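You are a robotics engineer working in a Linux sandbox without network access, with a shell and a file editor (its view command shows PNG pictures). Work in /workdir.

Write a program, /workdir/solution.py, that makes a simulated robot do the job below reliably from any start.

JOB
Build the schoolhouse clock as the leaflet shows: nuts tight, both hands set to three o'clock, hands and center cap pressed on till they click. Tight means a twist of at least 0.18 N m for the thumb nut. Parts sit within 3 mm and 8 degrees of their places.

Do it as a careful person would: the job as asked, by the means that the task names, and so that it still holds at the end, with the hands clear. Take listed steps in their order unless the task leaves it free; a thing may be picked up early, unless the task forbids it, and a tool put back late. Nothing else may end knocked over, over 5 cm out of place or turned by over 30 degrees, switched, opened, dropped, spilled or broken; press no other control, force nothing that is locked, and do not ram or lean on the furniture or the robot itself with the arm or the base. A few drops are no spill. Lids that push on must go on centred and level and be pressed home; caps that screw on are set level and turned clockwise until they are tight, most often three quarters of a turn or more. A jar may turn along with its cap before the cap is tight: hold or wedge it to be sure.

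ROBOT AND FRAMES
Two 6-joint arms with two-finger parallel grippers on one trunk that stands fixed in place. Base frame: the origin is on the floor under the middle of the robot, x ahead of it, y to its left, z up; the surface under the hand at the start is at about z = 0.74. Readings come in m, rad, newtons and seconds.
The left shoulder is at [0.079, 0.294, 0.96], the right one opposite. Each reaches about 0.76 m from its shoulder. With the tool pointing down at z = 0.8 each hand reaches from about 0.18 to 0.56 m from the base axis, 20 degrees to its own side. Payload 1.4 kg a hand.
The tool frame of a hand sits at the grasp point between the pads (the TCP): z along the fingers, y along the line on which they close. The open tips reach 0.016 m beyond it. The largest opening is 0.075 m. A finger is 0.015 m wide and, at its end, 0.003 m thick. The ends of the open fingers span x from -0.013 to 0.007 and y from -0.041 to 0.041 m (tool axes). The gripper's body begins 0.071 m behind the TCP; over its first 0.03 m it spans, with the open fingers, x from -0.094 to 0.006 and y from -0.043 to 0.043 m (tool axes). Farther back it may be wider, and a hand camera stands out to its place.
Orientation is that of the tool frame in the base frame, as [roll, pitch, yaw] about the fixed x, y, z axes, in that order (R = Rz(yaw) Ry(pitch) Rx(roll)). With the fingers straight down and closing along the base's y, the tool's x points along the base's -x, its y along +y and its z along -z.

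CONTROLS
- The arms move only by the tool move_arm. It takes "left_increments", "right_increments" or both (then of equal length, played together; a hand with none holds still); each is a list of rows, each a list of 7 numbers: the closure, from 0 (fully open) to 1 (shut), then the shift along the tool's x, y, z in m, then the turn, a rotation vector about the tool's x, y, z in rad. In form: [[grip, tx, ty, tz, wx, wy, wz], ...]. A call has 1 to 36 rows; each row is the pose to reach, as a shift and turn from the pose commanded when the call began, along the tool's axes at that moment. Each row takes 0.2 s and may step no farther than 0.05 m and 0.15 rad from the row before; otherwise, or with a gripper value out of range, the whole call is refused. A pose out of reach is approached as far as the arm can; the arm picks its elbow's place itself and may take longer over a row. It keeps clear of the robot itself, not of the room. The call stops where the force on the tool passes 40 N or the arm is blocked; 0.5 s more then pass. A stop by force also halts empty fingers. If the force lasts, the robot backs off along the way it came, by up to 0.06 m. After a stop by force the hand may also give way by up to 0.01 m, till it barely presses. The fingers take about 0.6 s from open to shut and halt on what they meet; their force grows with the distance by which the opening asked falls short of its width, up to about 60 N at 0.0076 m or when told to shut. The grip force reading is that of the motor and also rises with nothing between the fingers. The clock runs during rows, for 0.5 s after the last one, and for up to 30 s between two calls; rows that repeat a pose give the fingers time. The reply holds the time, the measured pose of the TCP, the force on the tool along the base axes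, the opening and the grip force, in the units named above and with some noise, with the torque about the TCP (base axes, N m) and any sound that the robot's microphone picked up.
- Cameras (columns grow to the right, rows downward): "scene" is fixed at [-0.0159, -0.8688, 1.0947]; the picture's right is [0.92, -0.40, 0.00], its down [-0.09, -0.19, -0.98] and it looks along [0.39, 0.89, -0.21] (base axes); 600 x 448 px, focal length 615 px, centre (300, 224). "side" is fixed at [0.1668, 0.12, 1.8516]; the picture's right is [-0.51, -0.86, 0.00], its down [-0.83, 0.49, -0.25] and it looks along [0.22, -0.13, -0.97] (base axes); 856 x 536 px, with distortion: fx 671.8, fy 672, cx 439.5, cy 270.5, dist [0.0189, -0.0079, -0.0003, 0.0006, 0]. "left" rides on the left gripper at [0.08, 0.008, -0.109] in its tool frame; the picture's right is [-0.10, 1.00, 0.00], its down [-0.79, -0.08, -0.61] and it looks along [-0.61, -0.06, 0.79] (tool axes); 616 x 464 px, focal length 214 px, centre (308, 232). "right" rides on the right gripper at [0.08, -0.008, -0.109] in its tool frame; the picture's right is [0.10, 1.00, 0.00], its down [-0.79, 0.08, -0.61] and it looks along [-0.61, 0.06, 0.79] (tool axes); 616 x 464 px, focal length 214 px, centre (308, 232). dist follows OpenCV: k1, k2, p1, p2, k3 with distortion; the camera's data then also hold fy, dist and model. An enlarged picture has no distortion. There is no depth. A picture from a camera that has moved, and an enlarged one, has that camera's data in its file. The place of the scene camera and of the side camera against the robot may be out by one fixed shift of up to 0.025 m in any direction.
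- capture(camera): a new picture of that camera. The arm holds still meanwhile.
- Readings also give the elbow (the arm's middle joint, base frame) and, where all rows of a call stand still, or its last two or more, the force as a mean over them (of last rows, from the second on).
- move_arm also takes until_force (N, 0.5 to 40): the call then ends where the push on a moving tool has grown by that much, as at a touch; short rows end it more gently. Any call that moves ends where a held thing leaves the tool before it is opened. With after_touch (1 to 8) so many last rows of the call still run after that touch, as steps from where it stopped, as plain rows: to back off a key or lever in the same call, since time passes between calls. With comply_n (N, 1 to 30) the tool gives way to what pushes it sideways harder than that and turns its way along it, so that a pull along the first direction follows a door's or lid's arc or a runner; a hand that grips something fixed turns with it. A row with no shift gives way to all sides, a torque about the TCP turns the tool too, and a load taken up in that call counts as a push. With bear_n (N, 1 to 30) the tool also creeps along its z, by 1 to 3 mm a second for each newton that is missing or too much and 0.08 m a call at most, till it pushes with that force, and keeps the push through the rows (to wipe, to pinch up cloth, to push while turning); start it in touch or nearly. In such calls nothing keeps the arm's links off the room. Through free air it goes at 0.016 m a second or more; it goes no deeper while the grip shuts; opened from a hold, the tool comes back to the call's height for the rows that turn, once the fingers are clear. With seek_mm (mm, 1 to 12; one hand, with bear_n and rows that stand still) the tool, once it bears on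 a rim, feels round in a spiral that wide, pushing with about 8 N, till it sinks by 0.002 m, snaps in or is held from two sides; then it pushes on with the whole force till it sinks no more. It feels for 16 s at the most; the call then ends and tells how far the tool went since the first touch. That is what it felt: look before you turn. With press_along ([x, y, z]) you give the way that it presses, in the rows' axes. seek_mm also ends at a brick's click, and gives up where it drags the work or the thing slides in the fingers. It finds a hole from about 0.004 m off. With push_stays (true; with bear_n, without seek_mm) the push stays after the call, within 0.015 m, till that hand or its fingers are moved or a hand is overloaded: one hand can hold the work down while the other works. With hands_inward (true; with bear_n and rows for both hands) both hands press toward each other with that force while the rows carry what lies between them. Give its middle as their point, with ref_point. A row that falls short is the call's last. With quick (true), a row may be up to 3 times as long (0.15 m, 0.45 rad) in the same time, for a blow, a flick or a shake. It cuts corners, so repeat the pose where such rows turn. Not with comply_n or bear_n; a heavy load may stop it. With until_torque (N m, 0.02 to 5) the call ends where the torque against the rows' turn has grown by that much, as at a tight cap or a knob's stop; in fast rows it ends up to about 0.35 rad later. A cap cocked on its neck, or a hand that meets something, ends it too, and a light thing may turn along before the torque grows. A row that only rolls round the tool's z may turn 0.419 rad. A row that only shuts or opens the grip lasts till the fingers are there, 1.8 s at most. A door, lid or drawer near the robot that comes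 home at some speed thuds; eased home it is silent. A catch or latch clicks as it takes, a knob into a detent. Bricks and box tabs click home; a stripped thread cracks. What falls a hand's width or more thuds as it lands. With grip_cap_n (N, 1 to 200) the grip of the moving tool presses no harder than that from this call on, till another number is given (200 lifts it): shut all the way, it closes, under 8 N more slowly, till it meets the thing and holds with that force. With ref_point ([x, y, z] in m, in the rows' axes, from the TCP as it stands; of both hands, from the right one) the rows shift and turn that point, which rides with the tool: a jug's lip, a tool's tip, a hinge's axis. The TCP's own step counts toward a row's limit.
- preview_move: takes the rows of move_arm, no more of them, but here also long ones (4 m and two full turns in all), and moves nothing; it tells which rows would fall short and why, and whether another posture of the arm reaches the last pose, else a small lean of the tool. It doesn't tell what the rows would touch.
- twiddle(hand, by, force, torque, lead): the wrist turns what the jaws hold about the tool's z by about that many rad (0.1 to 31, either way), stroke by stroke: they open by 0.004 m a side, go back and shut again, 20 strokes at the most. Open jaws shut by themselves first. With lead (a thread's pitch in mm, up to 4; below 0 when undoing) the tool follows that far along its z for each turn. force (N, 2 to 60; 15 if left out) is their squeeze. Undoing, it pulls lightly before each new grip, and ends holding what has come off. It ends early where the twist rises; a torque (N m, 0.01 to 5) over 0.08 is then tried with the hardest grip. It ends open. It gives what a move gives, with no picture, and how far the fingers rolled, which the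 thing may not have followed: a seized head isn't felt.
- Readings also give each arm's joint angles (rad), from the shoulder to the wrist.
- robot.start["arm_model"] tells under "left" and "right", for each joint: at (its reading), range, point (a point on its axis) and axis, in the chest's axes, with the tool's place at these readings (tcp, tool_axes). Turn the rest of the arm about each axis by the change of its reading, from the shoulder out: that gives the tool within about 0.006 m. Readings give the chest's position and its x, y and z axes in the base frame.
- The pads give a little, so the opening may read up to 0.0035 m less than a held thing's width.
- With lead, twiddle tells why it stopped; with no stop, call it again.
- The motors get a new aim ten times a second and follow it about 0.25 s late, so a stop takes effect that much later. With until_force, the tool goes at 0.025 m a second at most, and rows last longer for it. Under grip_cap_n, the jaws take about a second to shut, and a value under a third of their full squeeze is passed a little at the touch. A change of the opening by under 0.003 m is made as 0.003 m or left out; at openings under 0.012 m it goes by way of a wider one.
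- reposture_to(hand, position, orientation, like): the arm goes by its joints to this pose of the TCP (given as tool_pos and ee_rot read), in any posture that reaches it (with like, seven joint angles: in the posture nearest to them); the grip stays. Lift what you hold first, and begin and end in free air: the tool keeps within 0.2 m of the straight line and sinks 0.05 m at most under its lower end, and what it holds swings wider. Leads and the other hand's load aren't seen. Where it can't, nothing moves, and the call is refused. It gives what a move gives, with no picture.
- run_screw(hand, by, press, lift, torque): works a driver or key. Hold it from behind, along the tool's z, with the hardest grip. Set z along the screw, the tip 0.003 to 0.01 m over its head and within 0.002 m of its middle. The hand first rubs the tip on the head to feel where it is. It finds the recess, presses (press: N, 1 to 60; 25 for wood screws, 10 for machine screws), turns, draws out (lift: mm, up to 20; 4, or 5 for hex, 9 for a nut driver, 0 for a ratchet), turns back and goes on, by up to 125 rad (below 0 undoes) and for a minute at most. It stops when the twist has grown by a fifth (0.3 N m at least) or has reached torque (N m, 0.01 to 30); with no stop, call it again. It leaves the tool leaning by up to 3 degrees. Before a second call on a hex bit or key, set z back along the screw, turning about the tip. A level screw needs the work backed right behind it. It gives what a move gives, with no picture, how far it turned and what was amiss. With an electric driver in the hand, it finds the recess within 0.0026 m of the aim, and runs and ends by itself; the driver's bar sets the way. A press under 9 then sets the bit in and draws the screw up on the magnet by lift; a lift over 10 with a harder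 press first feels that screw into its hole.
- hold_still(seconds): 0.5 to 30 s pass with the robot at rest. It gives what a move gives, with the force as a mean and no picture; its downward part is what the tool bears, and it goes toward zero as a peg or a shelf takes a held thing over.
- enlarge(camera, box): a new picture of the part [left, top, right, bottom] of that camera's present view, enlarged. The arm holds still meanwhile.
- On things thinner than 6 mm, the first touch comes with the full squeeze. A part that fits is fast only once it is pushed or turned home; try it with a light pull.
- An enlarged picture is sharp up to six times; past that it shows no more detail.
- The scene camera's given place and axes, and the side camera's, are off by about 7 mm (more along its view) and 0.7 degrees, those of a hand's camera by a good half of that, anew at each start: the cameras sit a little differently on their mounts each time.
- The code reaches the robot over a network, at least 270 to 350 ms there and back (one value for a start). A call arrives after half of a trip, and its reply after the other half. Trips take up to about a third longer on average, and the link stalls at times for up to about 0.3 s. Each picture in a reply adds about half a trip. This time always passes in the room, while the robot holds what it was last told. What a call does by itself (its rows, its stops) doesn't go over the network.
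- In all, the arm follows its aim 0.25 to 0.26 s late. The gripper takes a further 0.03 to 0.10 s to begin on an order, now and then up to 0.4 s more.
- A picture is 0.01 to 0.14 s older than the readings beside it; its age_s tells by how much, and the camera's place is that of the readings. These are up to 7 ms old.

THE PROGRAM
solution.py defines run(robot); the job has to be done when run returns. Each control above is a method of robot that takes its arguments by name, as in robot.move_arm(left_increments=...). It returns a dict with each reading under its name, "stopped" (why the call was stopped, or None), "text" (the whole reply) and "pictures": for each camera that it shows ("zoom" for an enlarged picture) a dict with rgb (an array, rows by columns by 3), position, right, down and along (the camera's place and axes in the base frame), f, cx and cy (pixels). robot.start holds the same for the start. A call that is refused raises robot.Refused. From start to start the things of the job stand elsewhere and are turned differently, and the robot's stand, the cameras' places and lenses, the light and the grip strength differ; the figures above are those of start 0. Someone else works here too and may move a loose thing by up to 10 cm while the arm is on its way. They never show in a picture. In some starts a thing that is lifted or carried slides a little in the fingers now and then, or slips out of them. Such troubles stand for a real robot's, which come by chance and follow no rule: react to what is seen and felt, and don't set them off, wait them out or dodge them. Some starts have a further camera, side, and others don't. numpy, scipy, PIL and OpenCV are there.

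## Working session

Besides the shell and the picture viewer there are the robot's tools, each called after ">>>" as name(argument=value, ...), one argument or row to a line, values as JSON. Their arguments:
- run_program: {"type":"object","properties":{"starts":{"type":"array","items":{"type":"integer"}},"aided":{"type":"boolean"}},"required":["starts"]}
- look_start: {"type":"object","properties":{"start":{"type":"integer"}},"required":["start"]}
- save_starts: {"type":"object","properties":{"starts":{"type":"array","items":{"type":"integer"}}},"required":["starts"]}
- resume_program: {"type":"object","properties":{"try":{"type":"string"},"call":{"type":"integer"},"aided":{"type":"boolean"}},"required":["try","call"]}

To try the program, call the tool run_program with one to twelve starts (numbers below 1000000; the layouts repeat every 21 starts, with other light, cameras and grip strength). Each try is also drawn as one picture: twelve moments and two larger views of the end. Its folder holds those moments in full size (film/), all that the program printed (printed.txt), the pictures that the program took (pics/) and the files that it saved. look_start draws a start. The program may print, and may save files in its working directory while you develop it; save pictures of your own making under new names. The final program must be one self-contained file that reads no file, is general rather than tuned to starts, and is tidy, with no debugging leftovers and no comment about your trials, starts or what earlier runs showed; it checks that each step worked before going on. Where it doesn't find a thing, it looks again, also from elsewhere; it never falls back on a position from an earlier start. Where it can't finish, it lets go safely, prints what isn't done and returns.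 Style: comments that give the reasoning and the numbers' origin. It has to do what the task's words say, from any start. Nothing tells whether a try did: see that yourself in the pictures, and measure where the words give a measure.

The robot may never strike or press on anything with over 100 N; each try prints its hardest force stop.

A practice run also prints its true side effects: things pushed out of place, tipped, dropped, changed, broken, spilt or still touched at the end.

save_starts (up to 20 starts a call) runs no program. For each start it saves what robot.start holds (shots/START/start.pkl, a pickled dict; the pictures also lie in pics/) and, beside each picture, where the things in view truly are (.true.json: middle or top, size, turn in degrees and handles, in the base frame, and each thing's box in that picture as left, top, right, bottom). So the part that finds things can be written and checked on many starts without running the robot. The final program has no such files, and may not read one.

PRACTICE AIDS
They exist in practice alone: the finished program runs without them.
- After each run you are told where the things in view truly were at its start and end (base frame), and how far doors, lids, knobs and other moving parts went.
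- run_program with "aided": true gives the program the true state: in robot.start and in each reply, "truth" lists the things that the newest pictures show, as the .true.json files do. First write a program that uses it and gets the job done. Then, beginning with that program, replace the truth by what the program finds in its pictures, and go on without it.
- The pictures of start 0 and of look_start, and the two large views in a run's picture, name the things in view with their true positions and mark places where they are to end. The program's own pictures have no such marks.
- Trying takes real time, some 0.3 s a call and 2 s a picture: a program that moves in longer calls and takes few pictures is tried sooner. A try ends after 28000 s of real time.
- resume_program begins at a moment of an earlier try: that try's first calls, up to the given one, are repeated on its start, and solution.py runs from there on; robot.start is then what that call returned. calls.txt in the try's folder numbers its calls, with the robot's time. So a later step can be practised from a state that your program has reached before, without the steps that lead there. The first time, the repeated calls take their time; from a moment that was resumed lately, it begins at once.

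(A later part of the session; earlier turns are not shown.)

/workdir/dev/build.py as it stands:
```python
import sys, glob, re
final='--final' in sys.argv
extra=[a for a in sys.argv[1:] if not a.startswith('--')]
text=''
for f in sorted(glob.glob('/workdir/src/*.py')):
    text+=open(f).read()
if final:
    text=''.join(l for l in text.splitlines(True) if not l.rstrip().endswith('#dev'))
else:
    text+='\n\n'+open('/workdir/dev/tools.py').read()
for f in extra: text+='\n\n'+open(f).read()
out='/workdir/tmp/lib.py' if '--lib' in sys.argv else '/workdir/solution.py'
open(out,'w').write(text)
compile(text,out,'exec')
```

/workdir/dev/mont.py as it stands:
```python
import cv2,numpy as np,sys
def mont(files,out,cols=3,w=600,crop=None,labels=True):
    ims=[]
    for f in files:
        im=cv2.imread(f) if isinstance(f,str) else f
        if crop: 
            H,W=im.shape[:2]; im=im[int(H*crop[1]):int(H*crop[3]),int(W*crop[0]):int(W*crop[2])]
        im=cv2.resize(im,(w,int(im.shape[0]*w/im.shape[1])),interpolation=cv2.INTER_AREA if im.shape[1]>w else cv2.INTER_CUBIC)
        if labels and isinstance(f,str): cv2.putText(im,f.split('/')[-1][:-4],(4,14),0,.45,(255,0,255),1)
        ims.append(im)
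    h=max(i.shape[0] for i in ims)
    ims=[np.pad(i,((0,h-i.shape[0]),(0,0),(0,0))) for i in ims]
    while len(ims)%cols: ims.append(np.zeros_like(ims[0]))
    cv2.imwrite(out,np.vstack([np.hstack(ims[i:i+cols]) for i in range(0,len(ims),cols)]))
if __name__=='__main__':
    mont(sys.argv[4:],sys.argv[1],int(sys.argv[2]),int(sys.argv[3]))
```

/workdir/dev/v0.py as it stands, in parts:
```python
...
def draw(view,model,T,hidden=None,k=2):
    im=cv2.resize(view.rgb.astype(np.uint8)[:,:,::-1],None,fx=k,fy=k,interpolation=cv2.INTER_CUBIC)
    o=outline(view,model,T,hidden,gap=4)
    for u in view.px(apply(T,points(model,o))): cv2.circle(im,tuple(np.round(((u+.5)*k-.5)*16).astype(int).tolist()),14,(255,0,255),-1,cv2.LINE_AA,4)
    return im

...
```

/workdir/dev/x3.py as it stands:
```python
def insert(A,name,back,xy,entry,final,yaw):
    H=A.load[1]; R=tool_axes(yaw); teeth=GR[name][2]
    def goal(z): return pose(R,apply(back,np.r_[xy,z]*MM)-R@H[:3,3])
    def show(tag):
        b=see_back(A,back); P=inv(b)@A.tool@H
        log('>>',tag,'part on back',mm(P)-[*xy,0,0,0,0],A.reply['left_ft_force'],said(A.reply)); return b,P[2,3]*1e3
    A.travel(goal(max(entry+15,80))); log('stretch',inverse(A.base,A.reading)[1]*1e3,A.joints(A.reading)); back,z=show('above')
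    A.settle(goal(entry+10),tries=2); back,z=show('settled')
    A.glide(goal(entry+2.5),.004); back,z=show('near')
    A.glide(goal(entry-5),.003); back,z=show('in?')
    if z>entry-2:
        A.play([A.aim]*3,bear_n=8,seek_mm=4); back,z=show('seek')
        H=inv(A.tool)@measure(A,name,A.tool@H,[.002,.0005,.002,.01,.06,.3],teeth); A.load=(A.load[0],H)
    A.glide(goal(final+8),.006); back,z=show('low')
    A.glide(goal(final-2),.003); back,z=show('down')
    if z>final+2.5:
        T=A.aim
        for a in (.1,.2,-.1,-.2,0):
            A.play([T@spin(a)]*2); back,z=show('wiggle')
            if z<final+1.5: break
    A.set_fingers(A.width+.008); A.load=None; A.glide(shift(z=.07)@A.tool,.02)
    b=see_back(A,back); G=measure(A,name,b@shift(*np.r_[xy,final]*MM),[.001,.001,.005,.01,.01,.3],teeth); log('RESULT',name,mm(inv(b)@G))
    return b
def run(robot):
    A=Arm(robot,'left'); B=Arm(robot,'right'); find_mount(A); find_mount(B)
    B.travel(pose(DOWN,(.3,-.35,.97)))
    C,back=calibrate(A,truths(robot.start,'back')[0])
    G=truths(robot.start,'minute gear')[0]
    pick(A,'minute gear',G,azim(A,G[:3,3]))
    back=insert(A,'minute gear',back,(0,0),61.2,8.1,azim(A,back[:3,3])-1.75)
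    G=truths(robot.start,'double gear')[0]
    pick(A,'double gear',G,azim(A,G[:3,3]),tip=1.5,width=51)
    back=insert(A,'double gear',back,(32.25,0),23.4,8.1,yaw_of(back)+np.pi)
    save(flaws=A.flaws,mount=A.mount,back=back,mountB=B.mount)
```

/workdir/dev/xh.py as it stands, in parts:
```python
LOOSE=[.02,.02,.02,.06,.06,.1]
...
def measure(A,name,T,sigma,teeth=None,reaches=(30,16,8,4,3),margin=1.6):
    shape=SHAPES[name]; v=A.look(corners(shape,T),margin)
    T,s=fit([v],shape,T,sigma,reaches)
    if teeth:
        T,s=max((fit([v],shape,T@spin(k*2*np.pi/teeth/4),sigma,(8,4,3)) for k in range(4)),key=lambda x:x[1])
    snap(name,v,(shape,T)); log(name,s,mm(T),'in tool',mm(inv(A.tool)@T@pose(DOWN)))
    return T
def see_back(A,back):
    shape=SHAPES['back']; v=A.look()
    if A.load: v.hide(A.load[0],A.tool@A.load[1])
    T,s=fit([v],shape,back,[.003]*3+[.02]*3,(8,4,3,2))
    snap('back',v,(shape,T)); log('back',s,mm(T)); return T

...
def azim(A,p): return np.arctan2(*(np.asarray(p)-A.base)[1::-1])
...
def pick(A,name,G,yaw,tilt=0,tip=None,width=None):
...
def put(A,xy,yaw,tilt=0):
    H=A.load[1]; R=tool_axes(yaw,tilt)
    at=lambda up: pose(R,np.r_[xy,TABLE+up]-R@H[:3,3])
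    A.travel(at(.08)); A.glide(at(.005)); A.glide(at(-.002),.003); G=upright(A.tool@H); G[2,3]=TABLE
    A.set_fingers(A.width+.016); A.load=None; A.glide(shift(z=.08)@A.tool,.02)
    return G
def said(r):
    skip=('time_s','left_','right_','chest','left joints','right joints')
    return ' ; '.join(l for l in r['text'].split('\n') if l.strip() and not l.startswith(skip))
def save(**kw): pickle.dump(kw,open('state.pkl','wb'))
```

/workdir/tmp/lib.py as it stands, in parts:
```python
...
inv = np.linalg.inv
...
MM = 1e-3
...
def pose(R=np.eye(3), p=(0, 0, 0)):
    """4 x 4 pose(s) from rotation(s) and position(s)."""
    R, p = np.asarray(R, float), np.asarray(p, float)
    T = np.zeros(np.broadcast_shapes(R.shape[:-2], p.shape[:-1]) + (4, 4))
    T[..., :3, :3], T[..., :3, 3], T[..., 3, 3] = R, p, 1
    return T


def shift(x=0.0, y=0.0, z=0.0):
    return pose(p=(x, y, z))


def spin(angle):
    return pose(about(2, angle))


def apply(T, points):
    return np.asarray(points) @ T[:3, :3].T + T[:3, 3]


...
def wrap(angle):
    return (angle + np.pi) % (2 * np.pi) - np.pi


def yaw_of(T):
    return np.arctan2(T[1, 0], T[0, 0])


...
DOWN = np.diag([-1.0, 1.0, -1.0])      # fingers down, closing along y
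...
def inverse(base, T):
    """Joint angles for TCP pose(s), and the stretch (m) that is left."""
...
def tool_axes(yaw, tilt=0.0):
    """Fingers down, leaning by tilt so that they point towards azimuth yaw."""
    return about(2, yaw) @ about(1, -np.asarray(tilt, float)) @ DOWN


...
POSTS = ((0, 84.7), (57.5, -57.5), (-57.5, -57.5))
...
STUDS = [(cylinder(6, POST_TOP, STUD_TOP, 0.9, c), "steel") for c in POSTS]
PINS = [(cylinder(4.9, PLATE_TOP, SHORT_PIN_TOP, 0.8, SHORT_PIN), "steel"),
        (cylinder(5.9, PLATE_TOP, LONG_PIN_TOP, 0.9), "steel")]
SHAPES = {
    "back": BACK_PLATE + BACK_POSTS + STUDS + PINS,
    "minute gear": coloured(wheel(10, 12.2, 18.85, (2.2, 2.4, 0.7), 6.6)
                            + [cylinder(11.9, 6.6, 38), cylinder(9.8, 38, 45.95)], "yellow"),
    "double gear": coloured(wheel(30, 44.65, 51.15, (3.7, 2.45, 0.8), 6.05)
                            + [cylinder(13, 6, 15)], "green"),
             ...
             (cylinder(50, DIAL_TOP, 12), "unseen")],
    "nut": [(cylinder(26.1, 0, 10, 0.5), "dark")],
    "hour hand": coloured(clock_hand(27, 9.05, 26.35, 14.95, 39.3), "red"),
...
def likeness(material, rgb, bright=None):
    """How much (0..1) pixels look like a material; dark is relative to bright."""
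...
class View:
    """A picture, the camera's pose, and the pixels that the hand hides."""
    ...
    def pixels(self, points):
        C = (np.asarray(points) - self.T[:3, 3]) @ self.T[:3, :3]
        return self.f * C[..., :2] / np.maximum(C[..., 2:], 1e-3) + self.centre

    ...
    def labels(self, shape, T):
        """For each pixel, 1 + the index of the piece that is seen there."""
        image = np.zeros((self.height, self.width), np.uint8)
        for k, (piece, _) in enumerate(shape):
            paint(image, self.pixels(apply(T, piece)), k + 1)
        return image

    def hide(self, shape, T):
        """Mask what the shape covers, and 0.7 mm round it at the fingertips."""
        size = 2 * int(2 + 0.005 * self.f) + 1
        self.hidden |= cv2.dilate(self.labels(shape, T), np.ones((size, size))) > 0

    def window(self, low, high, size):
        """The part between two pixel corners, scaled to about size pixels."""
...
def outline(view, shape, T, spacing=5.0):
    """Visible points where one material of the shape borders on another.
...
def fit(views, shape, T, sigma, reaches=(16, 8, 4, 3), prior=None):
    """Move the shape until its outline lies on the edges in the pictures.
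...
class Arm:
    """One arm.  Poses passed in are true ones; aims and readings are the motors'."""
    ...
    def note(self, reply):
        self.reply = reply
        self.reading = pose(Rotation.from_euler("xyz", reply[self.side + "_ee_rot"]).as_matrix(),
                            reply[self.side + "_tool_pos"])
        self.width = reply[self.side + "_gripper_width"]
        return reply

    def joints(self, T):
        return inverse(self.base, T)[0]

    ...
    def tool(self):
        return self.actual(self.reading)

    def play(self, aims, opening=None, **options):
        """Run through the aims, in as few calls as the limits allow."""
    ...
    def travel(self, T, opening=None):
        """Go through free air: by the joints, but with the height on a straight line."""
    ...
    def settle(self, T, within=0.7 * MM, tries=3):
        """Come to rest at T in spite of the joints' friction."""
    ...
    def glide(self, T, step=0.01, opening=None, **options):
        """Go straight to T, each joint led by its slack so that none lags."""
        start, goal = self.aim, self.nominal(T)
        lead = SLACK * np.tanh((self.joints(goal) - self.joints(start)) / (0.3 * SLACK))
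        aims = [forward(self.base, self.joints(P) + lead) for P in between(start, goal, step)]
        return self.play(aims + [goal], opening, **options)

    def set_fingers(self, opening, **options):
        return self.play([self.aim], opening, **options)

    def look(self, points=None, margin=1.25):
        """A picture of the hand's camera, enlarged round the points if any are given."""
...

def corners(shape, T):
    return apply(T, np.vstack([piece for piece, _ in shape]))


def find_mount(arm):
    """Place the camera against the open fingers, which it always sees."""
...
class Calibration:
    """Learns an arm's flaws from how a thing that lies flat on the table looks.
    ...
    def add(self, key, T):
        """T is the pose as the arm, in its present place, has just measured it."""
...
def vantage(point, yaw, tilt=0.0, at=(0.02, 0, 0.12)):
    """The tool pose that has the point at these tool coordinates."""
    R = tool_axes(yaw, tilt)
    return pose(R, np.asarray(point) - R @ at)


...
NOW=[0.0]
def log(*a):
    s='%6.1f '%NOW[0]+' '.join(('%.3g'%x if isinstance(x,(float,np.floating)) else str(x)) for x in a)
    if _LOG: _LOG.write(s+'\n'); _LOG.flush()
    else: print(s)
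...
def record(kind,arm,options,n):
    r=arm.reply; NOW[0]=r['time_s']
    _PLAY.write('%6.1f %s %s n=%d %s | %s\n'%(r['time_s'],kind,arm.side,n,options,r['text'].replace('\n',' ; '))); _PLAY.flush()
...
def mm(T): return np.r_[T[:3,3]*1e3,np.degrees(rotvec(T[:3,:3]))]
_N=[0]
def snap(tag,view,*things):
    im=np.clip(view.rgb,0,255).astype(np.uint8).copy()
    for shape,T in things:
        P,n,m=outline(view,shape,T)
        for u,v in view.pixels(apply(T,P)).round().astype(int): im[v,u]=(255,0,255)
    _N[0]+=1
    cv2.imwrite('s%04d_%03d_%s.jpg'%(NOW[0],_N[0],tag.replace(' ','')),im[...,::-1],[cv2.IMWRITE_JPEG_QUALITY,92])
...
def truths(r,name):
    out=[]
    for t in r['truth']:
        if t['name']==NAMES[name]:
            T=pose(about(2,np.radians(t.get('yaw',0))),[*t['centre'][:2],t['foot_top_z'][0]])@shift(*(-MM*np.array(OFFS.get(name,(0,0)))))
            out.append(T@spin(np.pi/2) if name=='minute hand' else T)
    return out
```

View /workdir/tmp/m.png

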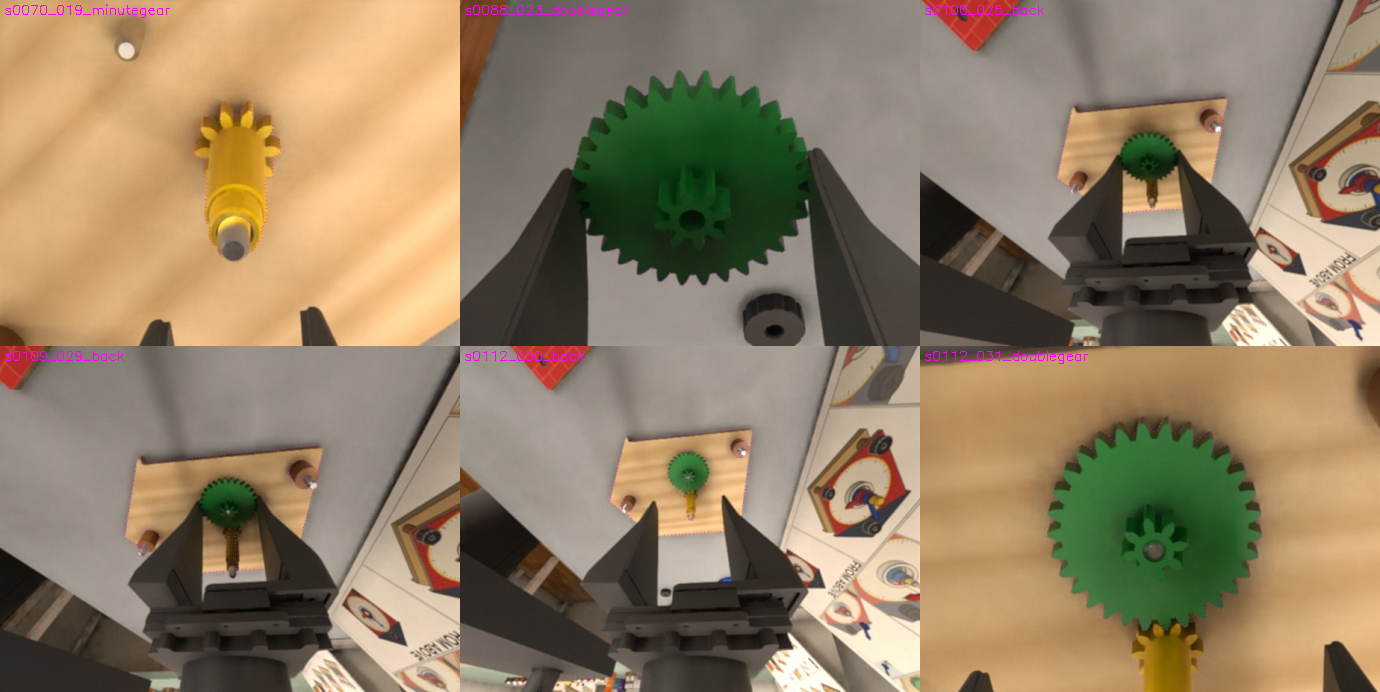

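```bash
cd /workdir && python3 - <<'E'
s=open('dev/x3.py').read()
ins=s[:s.index('def run(robot)')]
ins=ins.replace("def insert(A,name,back,xy,entry,final,yaw):","def insert(A,name,back,xy,entry,final,yaw,release=True):").replace("    A.set_fingers(A.width+.008)","    if not release: return back\n    A.set_fingers(A.width+.008)")
open('dev/xh.py','a').write(ins+'''
def resume(robot,path):
    S=pickle.load(open(path,'rb')); full=pickle.load(open('/workdir/shots/%d/start.pkl'%S.get('start',12),'rb'))
    class R:
        start=dict(robot.start,pictures=full['pictures'])
        def __getattr__(s,k): return getattr(robot,k)
    A=Arm(R(),'left'); B=Arm(R(),'right'); A.flaws=S['flaws']; A.mount=S['mount']; B.mount=S['mountB']; B.flaws=S.get('flawsB',B.flaws)
    A.opening=S.get('opening',A.width); B.opening=B.width; A.load=S.get('load')
    return A,B,S
def keep(A,B,back,**kw): save(flaws=A.flaws,mount=A.mount,back=back,mountB=B.mount,flawsB=B.flaws,load=A.load,opening=A.opening,**kw)
PARK={'left':pose(DOWN,(.27,.28,.97)),'right':pose(DOWN,(.27,-.33,.97))}
def tr(name,k=0):
    import json; th={}
    for c in ['side','scene','left','right']:
        for x in json.load(open(f'/workdir/shots/12/pics/000_{c}.true.json'))['things']: th[(x['name'],tuple(x['centre']))]=x
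    return truths({'truth':list(th.values())},name)[k]
''')
E
cat > dev/x4.py <<'E'
def run(robot):
    A,B,S=resume(robot,'/workdir/runs/010_start12/state.pkl'); back=S['back']
    A.travel(PARK['left'],.075)
    C=Calibration(B); shape=SHAPES['back']
    for dy,tilt,at in [(0,.5,(.02,0,.2)),(.9,.3,(0,-.12,.17)),(-.9,.3,(0,.12,.17)),(0,0,(-.09,0,.16))]:
        p=apply(back,(0,.015,0)); B.travel(vantage(p,azim(B,p)+dy,tilt,at)); v=B.look(corners(shape,back),1.6)
        T,s=fit([v],shape,back,LOOSE,(80,60,40,24,16,8,4,3)); snap('backB',v,(shape,T)); b=C.add('back',T); log('backB',s,mm(T),mm(b),B.flaws*1e3,inverse(B.base,B.reading)[1])
    G=truths(robot.capture(camera='right'),'hour gear')[0]
    pick(B,'hour gear',G,azim(B,G[:3,3])+1.5)
    G=put(B,(.31,.02),azim(B,(.31,.02,0))); B.travel(PARK['right'])
    pick(A,'hour gear',G,azim(A,G[:3,3]))
    back=insert(A,'hour gear',back,(0,0),61.2,14.7,azim(A,back[:3,3])-1.75)
    G=tr('dial'); yaw=azim(A,back[:3,3])-1.5
    y0=wrap(yaw-yaw_of(back)+yaw_of(G)); log('dial yaw',y0,azim(A,G[:3,3]))
    keep(A,B,back)
E
python3 dev/build.py dev/xh.py dev/x4.py
```

```text
(no output)
```

>>> resume_program(
  try="010_start12",
  call=69,
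  aided=true,
)

```text
start 12: the program ran to its end; ended at 214 s after 57 calls; force stops 0; side effects: none; picture: runs/011_start12/film.png
truly, at the start (base frame, m): clock back middle [0.46, 0.066, 0.77], turned 85.0 degrees; minute gear middle [0.31, 0.107, 0.763], turned 84.0 degrees; double gear middle [0.26, 0.011, 0.747], turned 131.0 degrees; hour gear middle [0.527, -0.179, 0.755], turned -43.0 degrees; clock dial middle [0.403, 0.308, 0.746], turned 20.0 degrees; thumb nut middle [0.342, -0.076, 0.745], turned 39.0 degrees; thumb nut middle [0.564, -0.07, 0.745], turned 64.0 degrees; thumb nut middle [0.377, -0.19, 0.745], turned 69.0 degrees; short hour hand middle [0.284, -0.204, 0.744], turned 65.0 degrees; long minute hand middle [0.244, 0.332, 0.744], turned 4.0 degrees; center cap middle [0.507, -0.267, 0.745], turned 36.0 degrees; blue bead middle [0.315, -0.266, 0.748], turned -90.0 degrees; yellow bead middle [0.381, -0.266, 0.748], turned -90.0 degrees; red bead middle [0.447, -0.266, 0.748], turned -90.0 degrees; yellow bead middle [0.315, -0.332, 0.748], turned -90.0 degrees; blue bead middle [0.381, -0.332, 0.748], turned -90.0 degrees
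truly, at the end (base frame, m): clock back middle [0.46, 0.068, 0.77], turned 86.0 degrees; minute gear middle [0.481, 0.066, 0.771], turned -8.0 degrees; double gear middle [0.484, 0.098, 0.755], turned 93.0 degrees; hour gear middle [0.481, 0.066, 0.77], turned -177.0 degrees; clock dial middle [0.403, 0.308, 0.746], turned 20.0 degrees; thumb nut middle [0.342, -0.076, 0.745], turned 39.0 degrees; thumb nut middle [0.564, -0.07, 0.745], turned 64.0 degrees; thumb nut middle [0.377, -0.19, 0.745], turned 69.0 degrees; short hour hand middle [0.284, -0.204, 0.744], turned 65.0 degrees; long minute hand middle [0.244, 0.332, 0.744], turned 4.0 degrees; center cap middle [0.507, -0.267, 0.745], turned 36.0 degrees; yellow bead middle [0.315, -0.332, 0.748], turned -90.0 degrees; blue bead middle [0.315, -0.266, 0.748], turned -90.0 degrees; red bead middle [0.315, -0.398, 0.748], turned -90.0 degrees; leaflet middle [0.718, 0.038, 0.873], turned -91.0 degrees; blue bead middle [0.381, -0.332, 0.748], turned -90.0 degrees
```

```bash
cd /workdir/runs/011_start12 && grep -v " back 0\.[89]" log.txt | sed 's/  */ /g'
```

```text
 123.9 backB 0.822 [486.2 66.29 742.41 -0.84 -0.93 82.58] [478.52 65.18 739.98 -0.01 -0.02 82.42] [ -0. -1.18 0.73 14.82 10.73 -8.9 -1.1 0.88 111.77 190. ] 0.103
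 127.6 backB 0.829 [477.34 58.19 739.54 -0.73 0.75 83.03] [473.28 70.41 740.25 0.1 0.09 85.91] [ -0. -2.41 -0. 10.9 34.27 38.33 -2.98 18.11 139.09 205.36] 0.099
 134.5 backB 0.739 [478.86 67.48 740.59 -0.91 -0.1 85.41] [469.87 66.9 740.05 -0.34 0.23 86.37] [ -0.36 -15.06 29.75 5.78 43.29 53.57 -18.23 9.32 107.02 565.98] 0.0975
 138.5 backB 0.825 [470.14 72.04 744.72 0.2 -0.23 86.83] [471.91 73.16 740.5 0.15 -0.06 86.7 ] [ -0.3 -9.64 8.34 13.66 42.41 51.25 20.87 -21.65 123.02 588.42] 0.00903
 143.4 stretch 37 [ 0.34 0.98 1. 1.15 -0.05 1.36]
 143.4 hour gear 0.946 [ 521. -173. 738.99 -0.21 0.21 -36.36] in tool [ -8.02 3.31 83.09 -0.03 -0.08 136.7 ]
 143.4 hour gear 0.922 [ 521.03 -173.08 739.19 -0.19 0.43 -25.05] in tool [ -7.94 3.28 82.89 -0.22 0.08 125.39]
 148.4 hour gear 0.927 [ 520.72 -170.97 738.97 -0.15 0.55 -24.89] in tool [ -4.19 -0.65 40.03 -0.49 0.58 125.18]
 150.4 home [-0.41 -0.77 -0.24]
 151.6 grip 0.0196 0 
 153.7 hour gear 0.984 [ 518.38 -171.42 818. -0.14 0.49 -12.88] in tool [ -0.88 0.08 24.06 -0.15 0.12 113.45]
 172.9 stretch 105 [-0.84 0.67 1.54 0.89 -0.01 0.02]
 172.9 hour gear 0.922 [308.87 12.77 740.21 -0.09 -0.19 -50.51] in tool [-6.86 -6.09 87.77 -0.07 -0.19 2.64]
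 172.9 hour gear 0.866 [308.81 12.9 740.45 -0.31 -0.26 -39.3 ] in tool [-6.72 -6.04 87.53 0.1 -0.35 -8.57]
 177.9 hour gear 0.933 [309.04 13.71 740.72 -0.5 -0.33 -39.11] in tool [ 0.29 0.44 36.71 0.43 -0.48 -9.22]
 179.9 home [-0.62 1.23 0.92]
 181.2 home [ 0.28 -1.93 1.14]
 182.5 home [ 1.25 -0.76 0.66]
 183.9 grip 0.0196 50 
 186.0 hour gear 0.974 [308.27 13.59 820.41 -0.26 -0.08 -28.06] in tool [ 0.92 -0.12 24.44 0.14 -0.18 -20.51]
 190.9 stretch 56.7 [-0.62 0.84 1.19 1.07 -0.01 -1.63]
 190.9 >> above part on back [ -3.33 4.51 79.42 -0.06 0.48 164.78] [-0.6, -0.2, 1.1] 
 198.6 >> settled part on back [ 1.14 -2.31 71.73 -0.07 0.51 164.75] [2.0, -1.2, -0.2] 
 200.7 >> near part on back [ 1.71 1.57 65.12 -0.36 -0.24 164.74] [-2.6, 1.5, -1.5] 
 202.8 >> in? part on back [ 1.54 1.1 57.75 -0.39 -0.16 164.64] [-3.5, 3.5, -0.2] 
 205.6 >> low part on back [ 0.07 -0.23 24.65 -0.04 0.53 164.64] [3.4, -1.6, -0.2] 
 207.9 >> down part on back [ 0.26 0.12 22.76 -0.22 0.11 164.61] [-3.8, 2.3, 2.2] 
 209.6 >> wiggle part on back [ -0.12 0.43 14.8 -0.25 -0.03 159.15] [0.1, -0.4, -0.7] 
 213.1 hour gear 0.572 [470.9 66.99 754.34 0.12 -0.23 87.66] in tool [ -0.7 2.03 95.8 0.33 0.33 137.51]
 213.1 RESULT hour gear [-0.18 0.44 14.18 -0.32 -0.14 1.61]
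 213.1 dial yaw 3.12 -0.0295
```

```bash
cd /workdir && cat > dev/x5.py <<'E'
def run(robot):
    A,B,S=resume(robot,'/workdir/runs/011_start12/state.pkl'); back=S['back']
    G=tr('dial'); y0=-.2
    H=pick(A,'dial',G,y0)
    snap('held',A.look(),(SHAPES['dial'],A.tool@H))
    def goal(z): return back@shift(z=z*MM)@inv(H)
    A.travel(goal(85)@shift(x=-.05)); log('stretch',inverse(A.base,A.reading)[1]*1e3,A.joints(A.reading))
    back=see_back(A,back); back=see_back(A,back)
    def show(tag):
        P=inv(back)@A.tool@H; log('>>',tag,mm(P),A.reply['left_ft_force'],said(A.reply)); snap(tag,A.look(),(SHAPES['dial'],A.tool@H),(STUDS+PINS,back)); return P[2,3]*1e3
    A.glide(goal(70)); show('over'); A.glide(goal(48)); A.settle(goal(46),tries=2); show('settled')
    A.glide(goal(37.5),.004); show('near'); A.glide(goal(29),.003); z=show('in')
    if z>33:
        A.play([A.aim]*3,bear_n=8,seek_mm=4); show('seek')
    A.glide(goal(22),.003); show('down')
    A.set_fingers(A.width+.012); A.load=None; A.glide(shift(z=.08)@A.tool,.02)
    D=measure(A,'dial',back@shift(z=.0245),[.003]*3+[.02]*3); log('RESULT',mm(inv(back)@D)); back=D@shift(z=-.0245)
    G=tr('nut',0); log('nut',G[:3,3])
    H=pick(A,'nut',G,azim(A,G[:3,3])-1.2)
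    keep(A,B,back)
E
python3 dev/build.py dev/xh.py dev/x5.py; tail -2 runs/011_start12/calls.txt
```

```text
125 213.5 s capture
126 214.0 s enlarge
```

>>> resume_program(
  try="011_start12",
  call=126,
  aided=true,
)

```text
start 12: the program ran to its end; ended at 285 s after 43 calls; force stops 0; side effects: clock nut is still touched; picture: runs/012_start12/film.png
truly, at the start (base frame, m): clock back middle [0.46, 0.066, 0.77], turned 85.0 degrees; minute gear middle [0.31, 0.107, 0.763], turned 84.0 degrees; double gear middle [0.26, 0.011, 0.747], turned 131.0 degrees; hour gear middle [0.527, -0.179, 0.755], turned -43.0 degrees; clock dial middle [0.403, 0.308, 0.746], turned 20.0 degrees; thumb nut middle [0.342, -0.076, 0.745], turned 39.0 degrees; thumb nut middle [0.564, -0.07, 0.745], turned 64.0 degrees; thumb nut middle [0.377, -0.19, 0.745], turned 69.0 degrees; short hour hand middle [0.284, -0.204, 0.744], turned 65.0 degrees; long minute hand middle [0.244, 0.332, 0.744], turned 4.0 degrees; center cap middle [0.507, -0.267, 0.745], turned 36.0 degrees; blue bead middle [0.315, -0.266, 0.748], turned -90.0 degrees; yellow bead middle [0.381, -0.266, 0.748], turned -90.0 degrees; red bead middle [0.447, -0.266, 0.748], turned -90.0 degrees; yellow bead middle [0.315, -0.332, 0.748], turned -90.0 degrees; blue bead middle [0.381, -0.332, 0.748], turned -90.0 degrees
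truly, at the end (base frame, m): clock back middle [0.46, 0.067, 0.77], turned 86.0 degrees; minute gear middle [0.481, 0.066, 0.771], turned -8.0 degrees; hour gear middle [0.481, 0.066, 0.77], turned -177.0 degrees; clock dial middle [0.462, 0.066, 0.77], turned 86.0 degrees; thumb nut middle [0.345, -0.077, 0.813], turned 42.0 degrees; thumb nut middle [0.564, -0.07, 0.745], turned 64.0 degrees; thumb nut middle [0.377, -0.19, 0.745], turned 69.0 degrees; short hour hand middle [0.284, -0.204, 0.744], turned 65.0 degrees; long minute hand middle [0.244, 0.332, 0.744], turned 4.0 degrees; center cap middle [0.507, -0.267, 0.745], turned 36.0 degrees; blue bead middle [0.315, -0.266, 0.748], turned -90.0 degrees; yellow bead middle [0.381, -0.266, 0.748], turned -90.0 degrees; yellow bead middle [0.315, -0.332, 0.748], turned -90.0 degrees; red bead middle [0.447, -0.266, 0.748], turned -90.0 degrees; red bead middle [0.315, -0.398, 0.748], turned -90.0 degrees; blue bead middle [0.381, -0.332, 0.748], turned -90.0 degrees
```

```bash
cd /workdir/runs/012_start12 && sed 's/  */ /g' log.txt; ls *.jpg | tr '\n' ' '; tail -1 calls.txt
```

```text
 221.0 stretch 127 [-0.05 0.61 1.67 0.82 -0.01 -0.15]
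 221.0 dial 0.588 [399.85 292.73 739.44 -0.03 0.29 20.65] in tool [ 11.11 0.81 80.52 0.1 -0.12 -32.71]
 221.0 dial 0.583 [399.86 292.69 739.61 0.01 0.48 20.58] in tool [ 11.09 0.77 80.35 0.07 0.08 -32.64]
 225.8 dial 0.567 [399.04 291.31 739.54 0.04 0.51 20.35] in tool [ 1.21 -1.2 33.18 -0.21 0.58 -32.12]
 227.8 home [-0.51 0.08 1.81]
 229.0 home [ 1.06 -0.11 1.06]
 230.3 home [ 1.26 0.19 -0.14]
 232.0 grip 0.049 50.3 
 234.1 dial 0.58 [400.58 292.4 820.93 -0.71 1.99 20.04] in tool [ 0.91 1.1 21.37 1.01 1.78 -31.69]
 239.3 stretch 19.3 [-0.33 1.04 0.79 1.29 0.02 1.29]
 239.3 back 0.929 [471.47 65.96 738.38 0.59 -0.03 85.86]
 239.3 back 0.914 [471.49 65.98 738.41 0.69 -0.12 85.84]
 242.6 >> over [ 0.53 -0.07 67.98 0.32 -0.06 -0.11] [-5.8, 3.0, -0.4] 
 252.0 >> settled [ 1.38 0.23 49.05 0.11 -0.2 0.17] [-2.2, 0.4, -0.8] 
 254.1 >> near [-0.06 0.78 38.26 0.17 -0.1 -0.11] [-6.8, 2.6, -0.5] 
 256.1 >> in [ 0.93 -0.34 30.42 -0.04 -0.11 -0.06] [0.6, -0.3, -0.1] 
 258.4 >> down [ 0.68 -0.64 28.36 -0.28 0.04 -0.12] [2.9, 0.1, 2.6] 
 262.1 dial 0.689 [472.93 66.17 763.82 -0.33 -0.08 86.21] in tool [ 0.21 -2.12 98.35 1.72 2.24 -32.19]
 262.1 RESULT [ 0.51 -1.25 25.42 -0.65 0.66 0.37]
 262.1 nut [ 0.34 -0.08 0.74]
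 271.5 stretch 37.1 [-1.01 0.98 1. 1.1 -0.01 -1.1 ]
 271.5 nut 0.0769 [338.8 -74.72 739.93 0. 0. 39. ] in tool [ -1.03 -7.14 80.9 0.2 0.78 -160.51]
 271.5 nut 0.0932 [337.97 -75.39 738.57 -0. 0. 39. ] in tool [ -2.04 -7.52 82.26 0.2 0.77 -160.51]
 276.2 nut 0.0671 [337.31 -76.26 737.62 0.02 0.01 39. ] in tool [ -0.18 0.08 30.87 -0.34 -0.26 -161.08]
 278.1 home [-0.09 -0.65 4.26]
 279.4 home [ 0.79 -1.05 4.11]
 280.6 home [ 1.47 -0.46 3.93]
 282.0 grip 0.0244 49.9 
 284.1 nut 0 [337.79 -74.86 806.28 0.82 0.29 39.1 ] in tool [ -0.38 0. 22.42 0.01 0.26 -161.03]
s0221_001_dial.jpg s0221_002_dial.jpg s0225_003_dial.jpg s0234_004_dial.jpg s0234_005_held.jpg s0239_006_back.jpg s0239_007_back.jpg s0242_008_over.jpg s0252_009_settled.jpg s0254_010_near.jpg s0256_011_in.jpg s0258_012_down.jpg s0262_013_dial.jpg s0271_014_nut.jpg s0271_015_nut.jpg s0276_016_nut.jpg s0284_017_nut.jpg 169 284.4 s enlarge
```

```bash
cd /workdir/runs/012_start12 && python3 ../../dev/mont.py ../../tmp/m.png 3 500 s0221_002* s0239_007* s0254* s0262* s0276* s0284*
```

```text
(no output)
```

View /workdir/tmp/m.png

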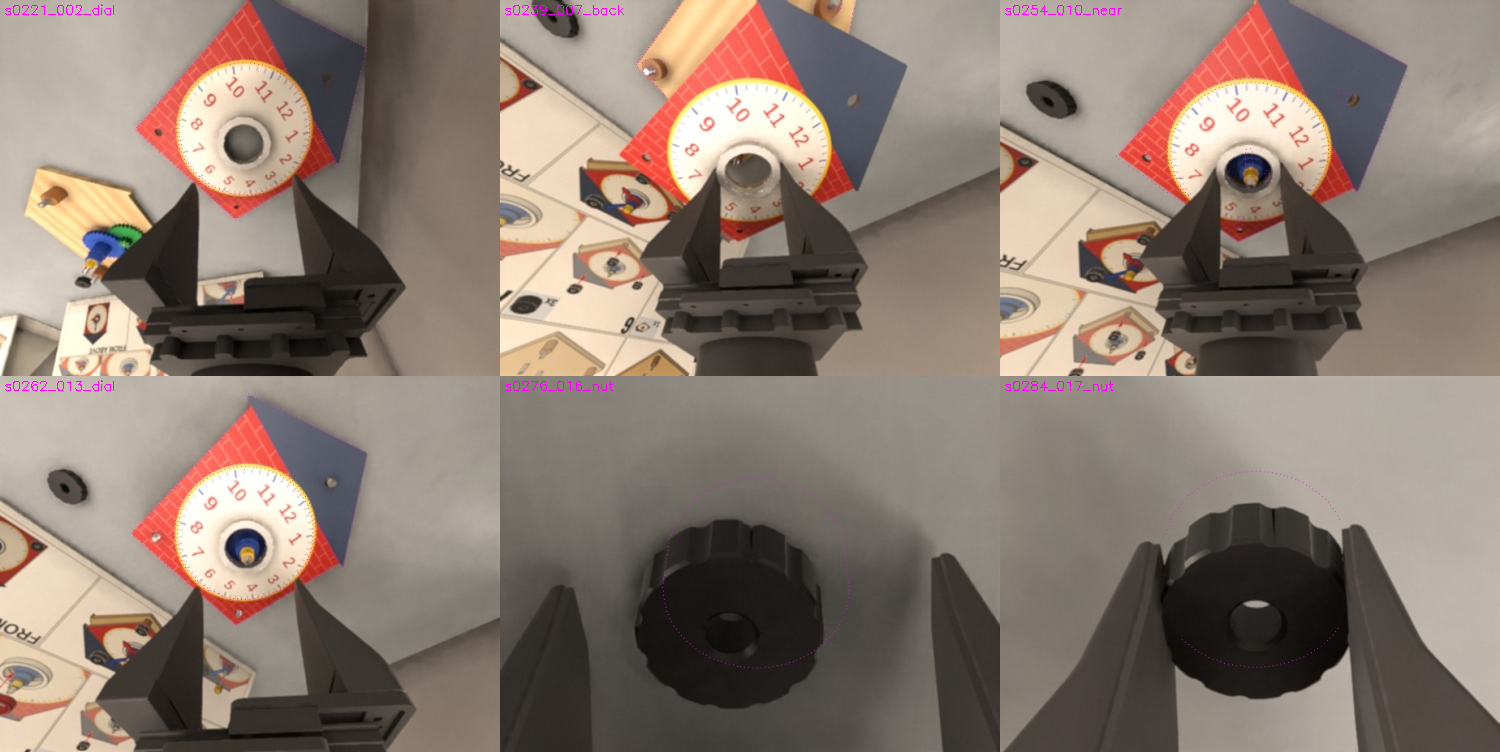

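```bash
cd /workdir && cat >> src/c_vision.py <<'E'


def corners(shape, T):
    return apply(T, np.vstack([piece for piece, _ in shape]))


def match(view, shape, T, search, turns=(0.0,), plane=None):
    """Slide the shape's silhouette over the picture, by up to search (m).

    The shape stays in the plane with this normal (its own xy plane if None).
    Gives the best pose and its score: 1 where each material fills its place
    and ends there, 0 where nothing is seen, below 0 on bare table.
    """
    uv = view.pixels(np.vstack([corners(shape, T @ spin(a)) for a in turns[::4]]))
    middle = corners(shape, T).mean(0)
    pad = search * view.f / max(apply(inv(view.T), middle)[2], 0.05) + 0.1 * np.ptp(uv, axis=0)
    size = min(260, 56 * (np.ptp(uv, axis=0) + 2 * pad).max() / np.ptp(uv, axis=0).max())
    part = view.window(uv.min(0) - pad, uv.max(0) + pad, size)
    reach = int(pad.max() * part.f / view.f) + 1
    materials = np.array([""] + [material for _, material in shape])
    evidence = {m: cv2.copyMakeBorder((2 * likeness(m, part.rgb) - 1) * (part.hidden == 0),
                                      *[reach] * 4, cv2.BORDER_CONSTANT, value=0)
                for m in set(materials) - {"", "unseen", "steel"}}
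    best = (-np.inf, T, None)
    for angle in turns:
        seen, total, area = materials[part.labels(shape, T @ spin(angle))], 0, 1
        for material, image in evidence.items():
            inside = (seen == material).astype(np.float32)
            stencil = 2 * inside - cv2.dilate(inside, np.ones((7, 7)))
            total = total + cv2.matchTemplate(image.astype(np.float32), stencil, cv2.TM_CCORR)
            area += np.abs(stencil).sum()
        _, score, _, at = cv2.minMaxLoc(total / area)
        if score > best[0]:
            best = (score, T @ spin(angle), np.array(at) - reach)
    score, T, moved_by = best
    normal = T[:3, 2] if plane is None else plane
    ray = part.T[:3, :3] @ np.r_[(part.pixels(middle) + moved_by - part.centre) / part.f, 1]
    point = part.T[:3, 3] + ray * ((middle - part.T[:3, 3]) @ normal) / (ray @ normal)
    return shift(*(point - middle)) @ T, score
E
python3 - <<'E'
s=open('/workdir/src/e_sight.py').read()
s=s.replace('''def corners(shape, T):
    return apply(T, np.vstack([piece for piece, _ in shape]))


''','')
open('/workdir/src/e_sight.py','w').write(s)
s=open('/workdir/dev/tools.py').read()
a=s.index('def snap('); b=s.index('NAMES=')
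s=s[:a]+'''def draw(view,*things):
    im=np.clip(view.rgb,0,255).astype(np.uint8).copy()
    for shape,T in things:
        P,n,m=outline(view,shape,T)
        for u,v in view.pixels(apply(T,P)).round().astype(int): im[v:v+2,u:u+2]=(255,0,255)
    return np.ascontiguousarray(im[...,::-1])
def snap(tag,view,*things):
    _N[0]+=1
    jpg=cv2.imencode('.jpg',np.clip(view.rgb,0,255).astype(np.uint8)[...,::-1],[cv2.IMWRITE_JPEG_QUALITY,96,cv2.IMWRITE_JPEG_SAMPLING_FACTOR,cv2.IMWRITE_JPEG_SAMPLING_FACTOR_444])[1]
    named=[(next((k for k,v in SHAPES.items() if v is shape),shape),T) for shape,T in things]
    pickle.dump((jpg,view.f,view.centre,view.T,cv2.imencode('.png',view.hidden)[1],named),open('s%04d_%03d_%s.pk'%(NOW[0],_N[0],tag.replace(' ','')),'wb'))
def unsnap(path):
    jpg,f,c,T,h,named=pickle.load(open(path,'rb'))
    v=View(cv2.imdecode(jpg,1)[...,::-1].astype(np.float32),f,c,T); v.hidden=cv2.imdecode(h,0)
    return v,[(SHAPES[s] if isinstance(s,str) else s,T) for s,T in named]
def sheet(ims,cols=3,w=460,out='/workdir/tmp/m.png'):
    T=[]
    for label,im in ims:
        im=cv2.resize(im,(w,w*464//616),interpolation=cv2.INTER_AREA); cv2.putText(im,label,(3,14),0,.45,(0,255,255),1); T.append(im)
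    T+=[T[0]*0]*(-len(T)%cols)
    cv2.imwrite(out,np.vstack([np.hstack(T[i:i+cols]) for i in range(0,len(T),cols)]))
'''+s[b:]
open('/workdir/dev/tools.py','w').write(s)
open('/workdir/dev/show.py','w').write('''# show.py run cols width patterns...
import sys,glob
exec(open('/workdir/tmp/lib.py').read().replace("_LOG=open('log.txt','a') if os.path.basename(os.getcwd())!='workdir' else None","_LOG=None"))
d=glob.glob('/workdir/runs/'+sys.argv[1]+'*')[0]
fs=[f for p in sys.argv[4:] for f in sorted(glob.glob(d+'/s*'+p+'*.pk'))]
ims=[]
for f in fs:
    v,th=unsnap(f); ims.append((os.path.basename(f)[1:-3],draw(v,*th)))
sheet(ims,int(sys.argv[2]),int(sys.argv[3]))
''')
s=open('/workdir/dev/xh.py').read()
s=s.replace('''    T,s=fit([v],shape,T,sigma,reaches)
''','''    if name not in('dial',): T,sc=match(v,shape,T,.012); T,sc=match(v,shape,T,.003); log('   match',sc); reaches=(12,8,4,3)
    T,s=fit([v],shape,T,sigma,reaches)
''')
open('/workdir/dev/xh.py','w').write(s)
E
sed -i 's/"nut": \[(cylinder(26.1, 0, 10, 0.5), "dark")\]/"nut": [(cylinder(25.7, 0, 10, 0.4), "dark")]/' src/b_models.py
cat > dev/x6.py <<'E'
def run(robot):
    A,B,S=resume(robot,'/workdir/runs/012_start12/state.pkl'); back=S['back']; A.opening=0
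    H=inv(A.tool)@measure(A,'nut',A.tool@S['load'][1],[.003,.0005,.003,.01,.03,.001]); A.load=(SHAPES['nut'],H)
    G=put(A,(.33,.1),azim(A,(.33,.1,0)))
    H=pick(A,'nut',G,azim(A,G[:3,3]),tip=3)
    xy=POSTS[0]; p=apply(back,np.r_[xy,0]*MM); R=tool_axes(azim(A,p))
    def goal(z): return pose(R,apply(back,np.r_[xy,z]*MM)-R@H[:3,3])
    def show(tag):
        v=A.look(); v.hide(A.load[0],A.tool@H); D,s=fit([v],SHAPES['dial'],back@shift(z=.0245),[.003]*3+[.02]*3,(12,8,4,3,2)); b=D@shift(z=-.0245); P=inv(b)@A.tool@H
        snap(tag,v,(SHAPES['dial'],D))
        log('>>',tag,s,'nut on back',mm(P)-[*xy,0,0,0,0],'back yaw',np.degrees(yaw_of(b)),A.width,A.reply['left_ft_force'],A.reply['left_wrist_torque'],said(A.reply)); return b
    A.travel(goal(85)); log('stretch',inverse(A.base,A.reading)[1]*1e3,A.joints(A.reading)); back=show('above')
    A.settle(goal(46),tries=2); back=show('settled')
    A.glide(goal(37.5),.004); back=show('near')
    A.glide(goal(30),.003); back=show('in?')
    keep(A,B,back)
    for k in range(4):
        r=robot.twiddle(hand='left',by=3.0,force=15,torque=.25,lead=1.0); A.note(r); record('twiddle',A,{},0); back=show('twiddle')
        v=A.look(corners(SHAPES['nut'],back@shift(*np.r_[xy,30]*MM)),1.8); snap('nut',v,(SHAPES['nut'],back@shift(*np.r_[xy,28.5]*MM)))
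E
python3 dev/build.py --lib; python3 dev/build.py dev/xh.py dev/x6.py
```

```text
(no output)
```

>>> resume_program(
  try="012_start12",
  call=169,
  aided=true,
)

```text
start 12: the program ran to its end; ended at 400 s after 38 calls; force stops 0; side effects: clock dial is still touched; picture: runs/013_start12/film.png
truly, at the start (base frame, m): clock back middle [0.46, 0.066, 0.77], turned 85.0 degrees; minute gear middle [0.31, 0.107, 0.763], turned 84.0 degrees; double gear middle [0.26, 0.011, 0.747], turned 131.0 degrees; hour gear middle [0.527, -0.179, 0.755], turned -43.0 degrees; clock dial middle [0.403, 0.308, 0.746], turned 20.0 degrees; thumb nut middle [0.342, -0.076, 0.745], turned 39.0 degrees; thumb nut middle [0.564, -0.07, 0.745], turned 64.0 degrees; thumb nut middle [0.377, -0.19, 0.745], turned 69.0 degrees; short hour hand middle [0.284, -0.204, 0.744], turned 65.0 degrees; long minute hand middle [0.244, 0.332, 0.744], turned 4.0 degrees; center cap middle [0.507, -0.267, 0.745], turned 36.0 degrees; blue bead middle [0.315, -0.266, 0.748], turned -90.0 degrees; yellow bead middle [0.381, -0.266, 0.748], turned -90.0 degrees; red bead middle [0.447, -0.266, 0.748], turned -90.0 degrees; yellow bead middle [0.315, -0.332, 0.748], turned -90.0 degrees; blue bead middle [0.381, -0.332, 0.748], turned -90.0 degrees
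truly, at the end (base frame, m): clock back middle [0.462, 0.079, 0.77], turned 78.0 degrees; minute gear middle [0.483, 0.075, 0.771], turned -15.0 degrees; double gear middle [0.489, 0.106, 0.755], turned 86.0 degrees; hour gear middle [0.482, 0.075, 0.77], turned 177.0 degrees; clock dial middle [0.464, 0.08, 0.77], turned 78.0 degrees; thumb nut middle [0.401, 0.092, 0.779], turned 2.0 degrees; thumb nut middle [0.564, -0.07, 0.745], turned 64.0 degrees; thumb nut middle [0.377, -0.19, 0.745], turned 69.0 degrees; short hour hand middle [0.284, -0.204, 0.744], turned 65.0 degrees; long minute hand middle [0.244, 0.332, 0.744], turned 4.0 degrees; center cap middle [0.507, -0.267, 0.745], turned 36.0 degrees; yellow bead middle [0.315, -0.332, 0.748], turned -90.0 degrees; blue bead middle [0.315, -0.266, 0.748], turned -90.0 degrees; red bead middle [0.315, -0.398, 0.748], turned -90.0 degrees; blue bead middle [0.381, -0.332, 0.748], turned -90.0 degrees; yellow bead middle [0.381, -0.266, 0.748], turned -90.0 degrees
```

```bash
cd /workdir/runs/013_start12 && sed 's/  */ /g' log.txt; tail -12 calls.txt | tr '\n' ';'; cd /workdir; python3 dev/show.py 013 4 380 near in? twiddle _nut
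```

```text
 0.0 match 0.792
 0.0 nut 0.67 [337. -76.13 811.57 0.95 -0.22 39.09] in tool [ -1.93 -0.01 17.03 -0.7 0.06 -161.03]
 298.6 stretch 140 [-0.64 0.55 1.75 0.79 -0.02 0.02]
 298.6 match 0.924
 298.6 nut 0.65 [329.13 97.9 741.38 0.01 -0.04 124.27] in tool [ 5.85 1.76 84.96 -1.5 -0.28 -160.91]
 298.6 match 0.912
 298.6 nut 0.619 [329.11 97.93 741.58 -0.01 -0.12 124.27] in tool [ 5.89 1.77 84.75 -1.51 -0.37 -160.91]
 303.4 match 0.855
 303.4 nut 0.643 [329.34 97.72 740.74 0.1 -0.24 124.27] in tool [ 1.08 0.01 35.55 -1.03 -0.62 -161.25]
 305.3 home [-1.6 0.14 0.58]
 306.6 home [ 2.66 -2.15 0.09]
 307.8 home [-0.61 0.51 -1.41]
 309.0 grip 0.0244 50.4 
 311.0 match 0.769
 311.0 nut 0.67 [327.9 98.5 825.57 1.36 -0.49 124.26] in tool [ -0.39 -0.01 17.12 -1.19 -0.25 -161.31]
 313.5 stretch 79 [-0.61 0.74 1.36 1. -0.01 0.01]
 313.5 >> above 0.465 nut on back [-0.11 2.78 85.43 -0.19 0.05 39.9 ] back yaw 86.4 0.0244 [-3.7, 2.6, 0.2] [-0.05, 0.01, -0.01] 
 321.2 >> settled 0.553 nut on back [ 0.54 1.03 44.99 0.26 -0.53 40.34] back yaw 86.1 0.0244 [0.4, 0.4, 1.0] [-0.02, -0.01, -0.02] 
 323.2 >> near 0.598 nut on back [ 0.19 0.22 39.99 -0.02 -0.32 40.55] back yaw 86.2 0.0244 [-0.4, -0.5, 0.1] [0.02, 0.01, -0.01] 
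 325.4 >> in? 0.557 nut on back [ 1.07 -1.13 34.6 0.07 -0.43 40.57] back yaw 86.1 0.0244 [0.0, 0.2, -0.5] [0.02, 0.05, 0.04] 
 388.7 >> twiddle 0.594 nut on back [-27.88 -6.84 30.81 0.16 -0.05 2.45] back yaw 79.9 0 [-1.5, 1.4, 0.8] [-0.04, -0.02, 0.05] fingers rolled: 1.815 ; strokes: 3 ; stopped: the grip shut on nothing
 392.0 >> twiddle 0.588 nut on back [-28.28 -6.8 31.23 0.27 -0.15 2.71] back yaw 79.7 0 [-1.3, 0.9, 1.0] [0.01, -0.01, -0.02] fingers rolled: 0.0 ; strokes: 0 ; stopped: the jaws are shut, and hold nothing
 395.2 >> twiddle 0.581 nut on back [-28.31 -6.83 31.25 0.26 -0.17 2.73] back yaw 79.6 0 [-1.5, 1.5, 0.7] [0.02, -0.01, -0.02] fingers rolled: 0.0 ; strokes: 0 ; stopped: the jaws are shut, and hold nothing
 398.5 >> twiddle 0.59 nut on back [-28.6 -6.9 32.8 1.09 0.23 3.03] back yaw 79.4 0 [-2.3, 1.8, 1.1] [-0.01, 0.01, 0.0] fingers rolled: 0.0 ; strokes: 0 ; stopped: the jaws are shut, and hold nothing
196 388.7 s twiddle;197 389.0 s capture;198 389.5 s enlarge;199 392.0 s twiddle;200 392.3 s capture;201 392.7 s enlarge;202 395.2 s twiddle;203 395.5 s capture;204 396.0 s enlarge;205 398.5 s twiddle;206 398.8 s capture;207 399.3 s enlarge;
```

```bash
cd /workdir; grep twiddle runs/013_start12/play.txt | head -1 | sed 's/right_tool_pos.*right_elbow//' | cut -c1-900; tail -16 runs/013_start12/calls.txt | head -6; python3 dev/show.py 013 4 380 0311 near 'in[?]' 0388_
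```

```text
 388.7 twiddle left n=0 {} | time_s: 388.7 ; left_tool_pos: [0.3991, 0.0558, 0.7853] ; left_ee_rot: [3.117, 0.045, 1.778] ; left_ft_force: [-1.5, 1.4, 0.8] ; left_mean force: [-1.44, 0.82, 1.49] ; left_wrist_torque: [-0.04, -0.02, 0.05] ; left_gripper_width: 0.0 ; left_grip_force: 38.4 ; left_joint angles: [0.686, 0.822, 0.0, 1.45, 0.819, 1.56, -0.677] ; left_elbow: [0.2252, 0.1649, 1.1402] ; : [0.0649, -0.3009, 1.2242] ; chest position: [0.0, 0.0, 0.9599] ; chest axes: [[1.0, 0.0, 0.0], [0.0, 1.0, 0.0], [0.0, 0.0, 1.0]] ; fingers rolled: 1.815 ; strokes: 3 ; stopped: the grip shut on nothing
192 323.2 s move_arm
193 323.5 s capture
194 325.4 s move_arm
195 325.7 s capture
196 388.7 s twiddle
197 389.0 s capture
```

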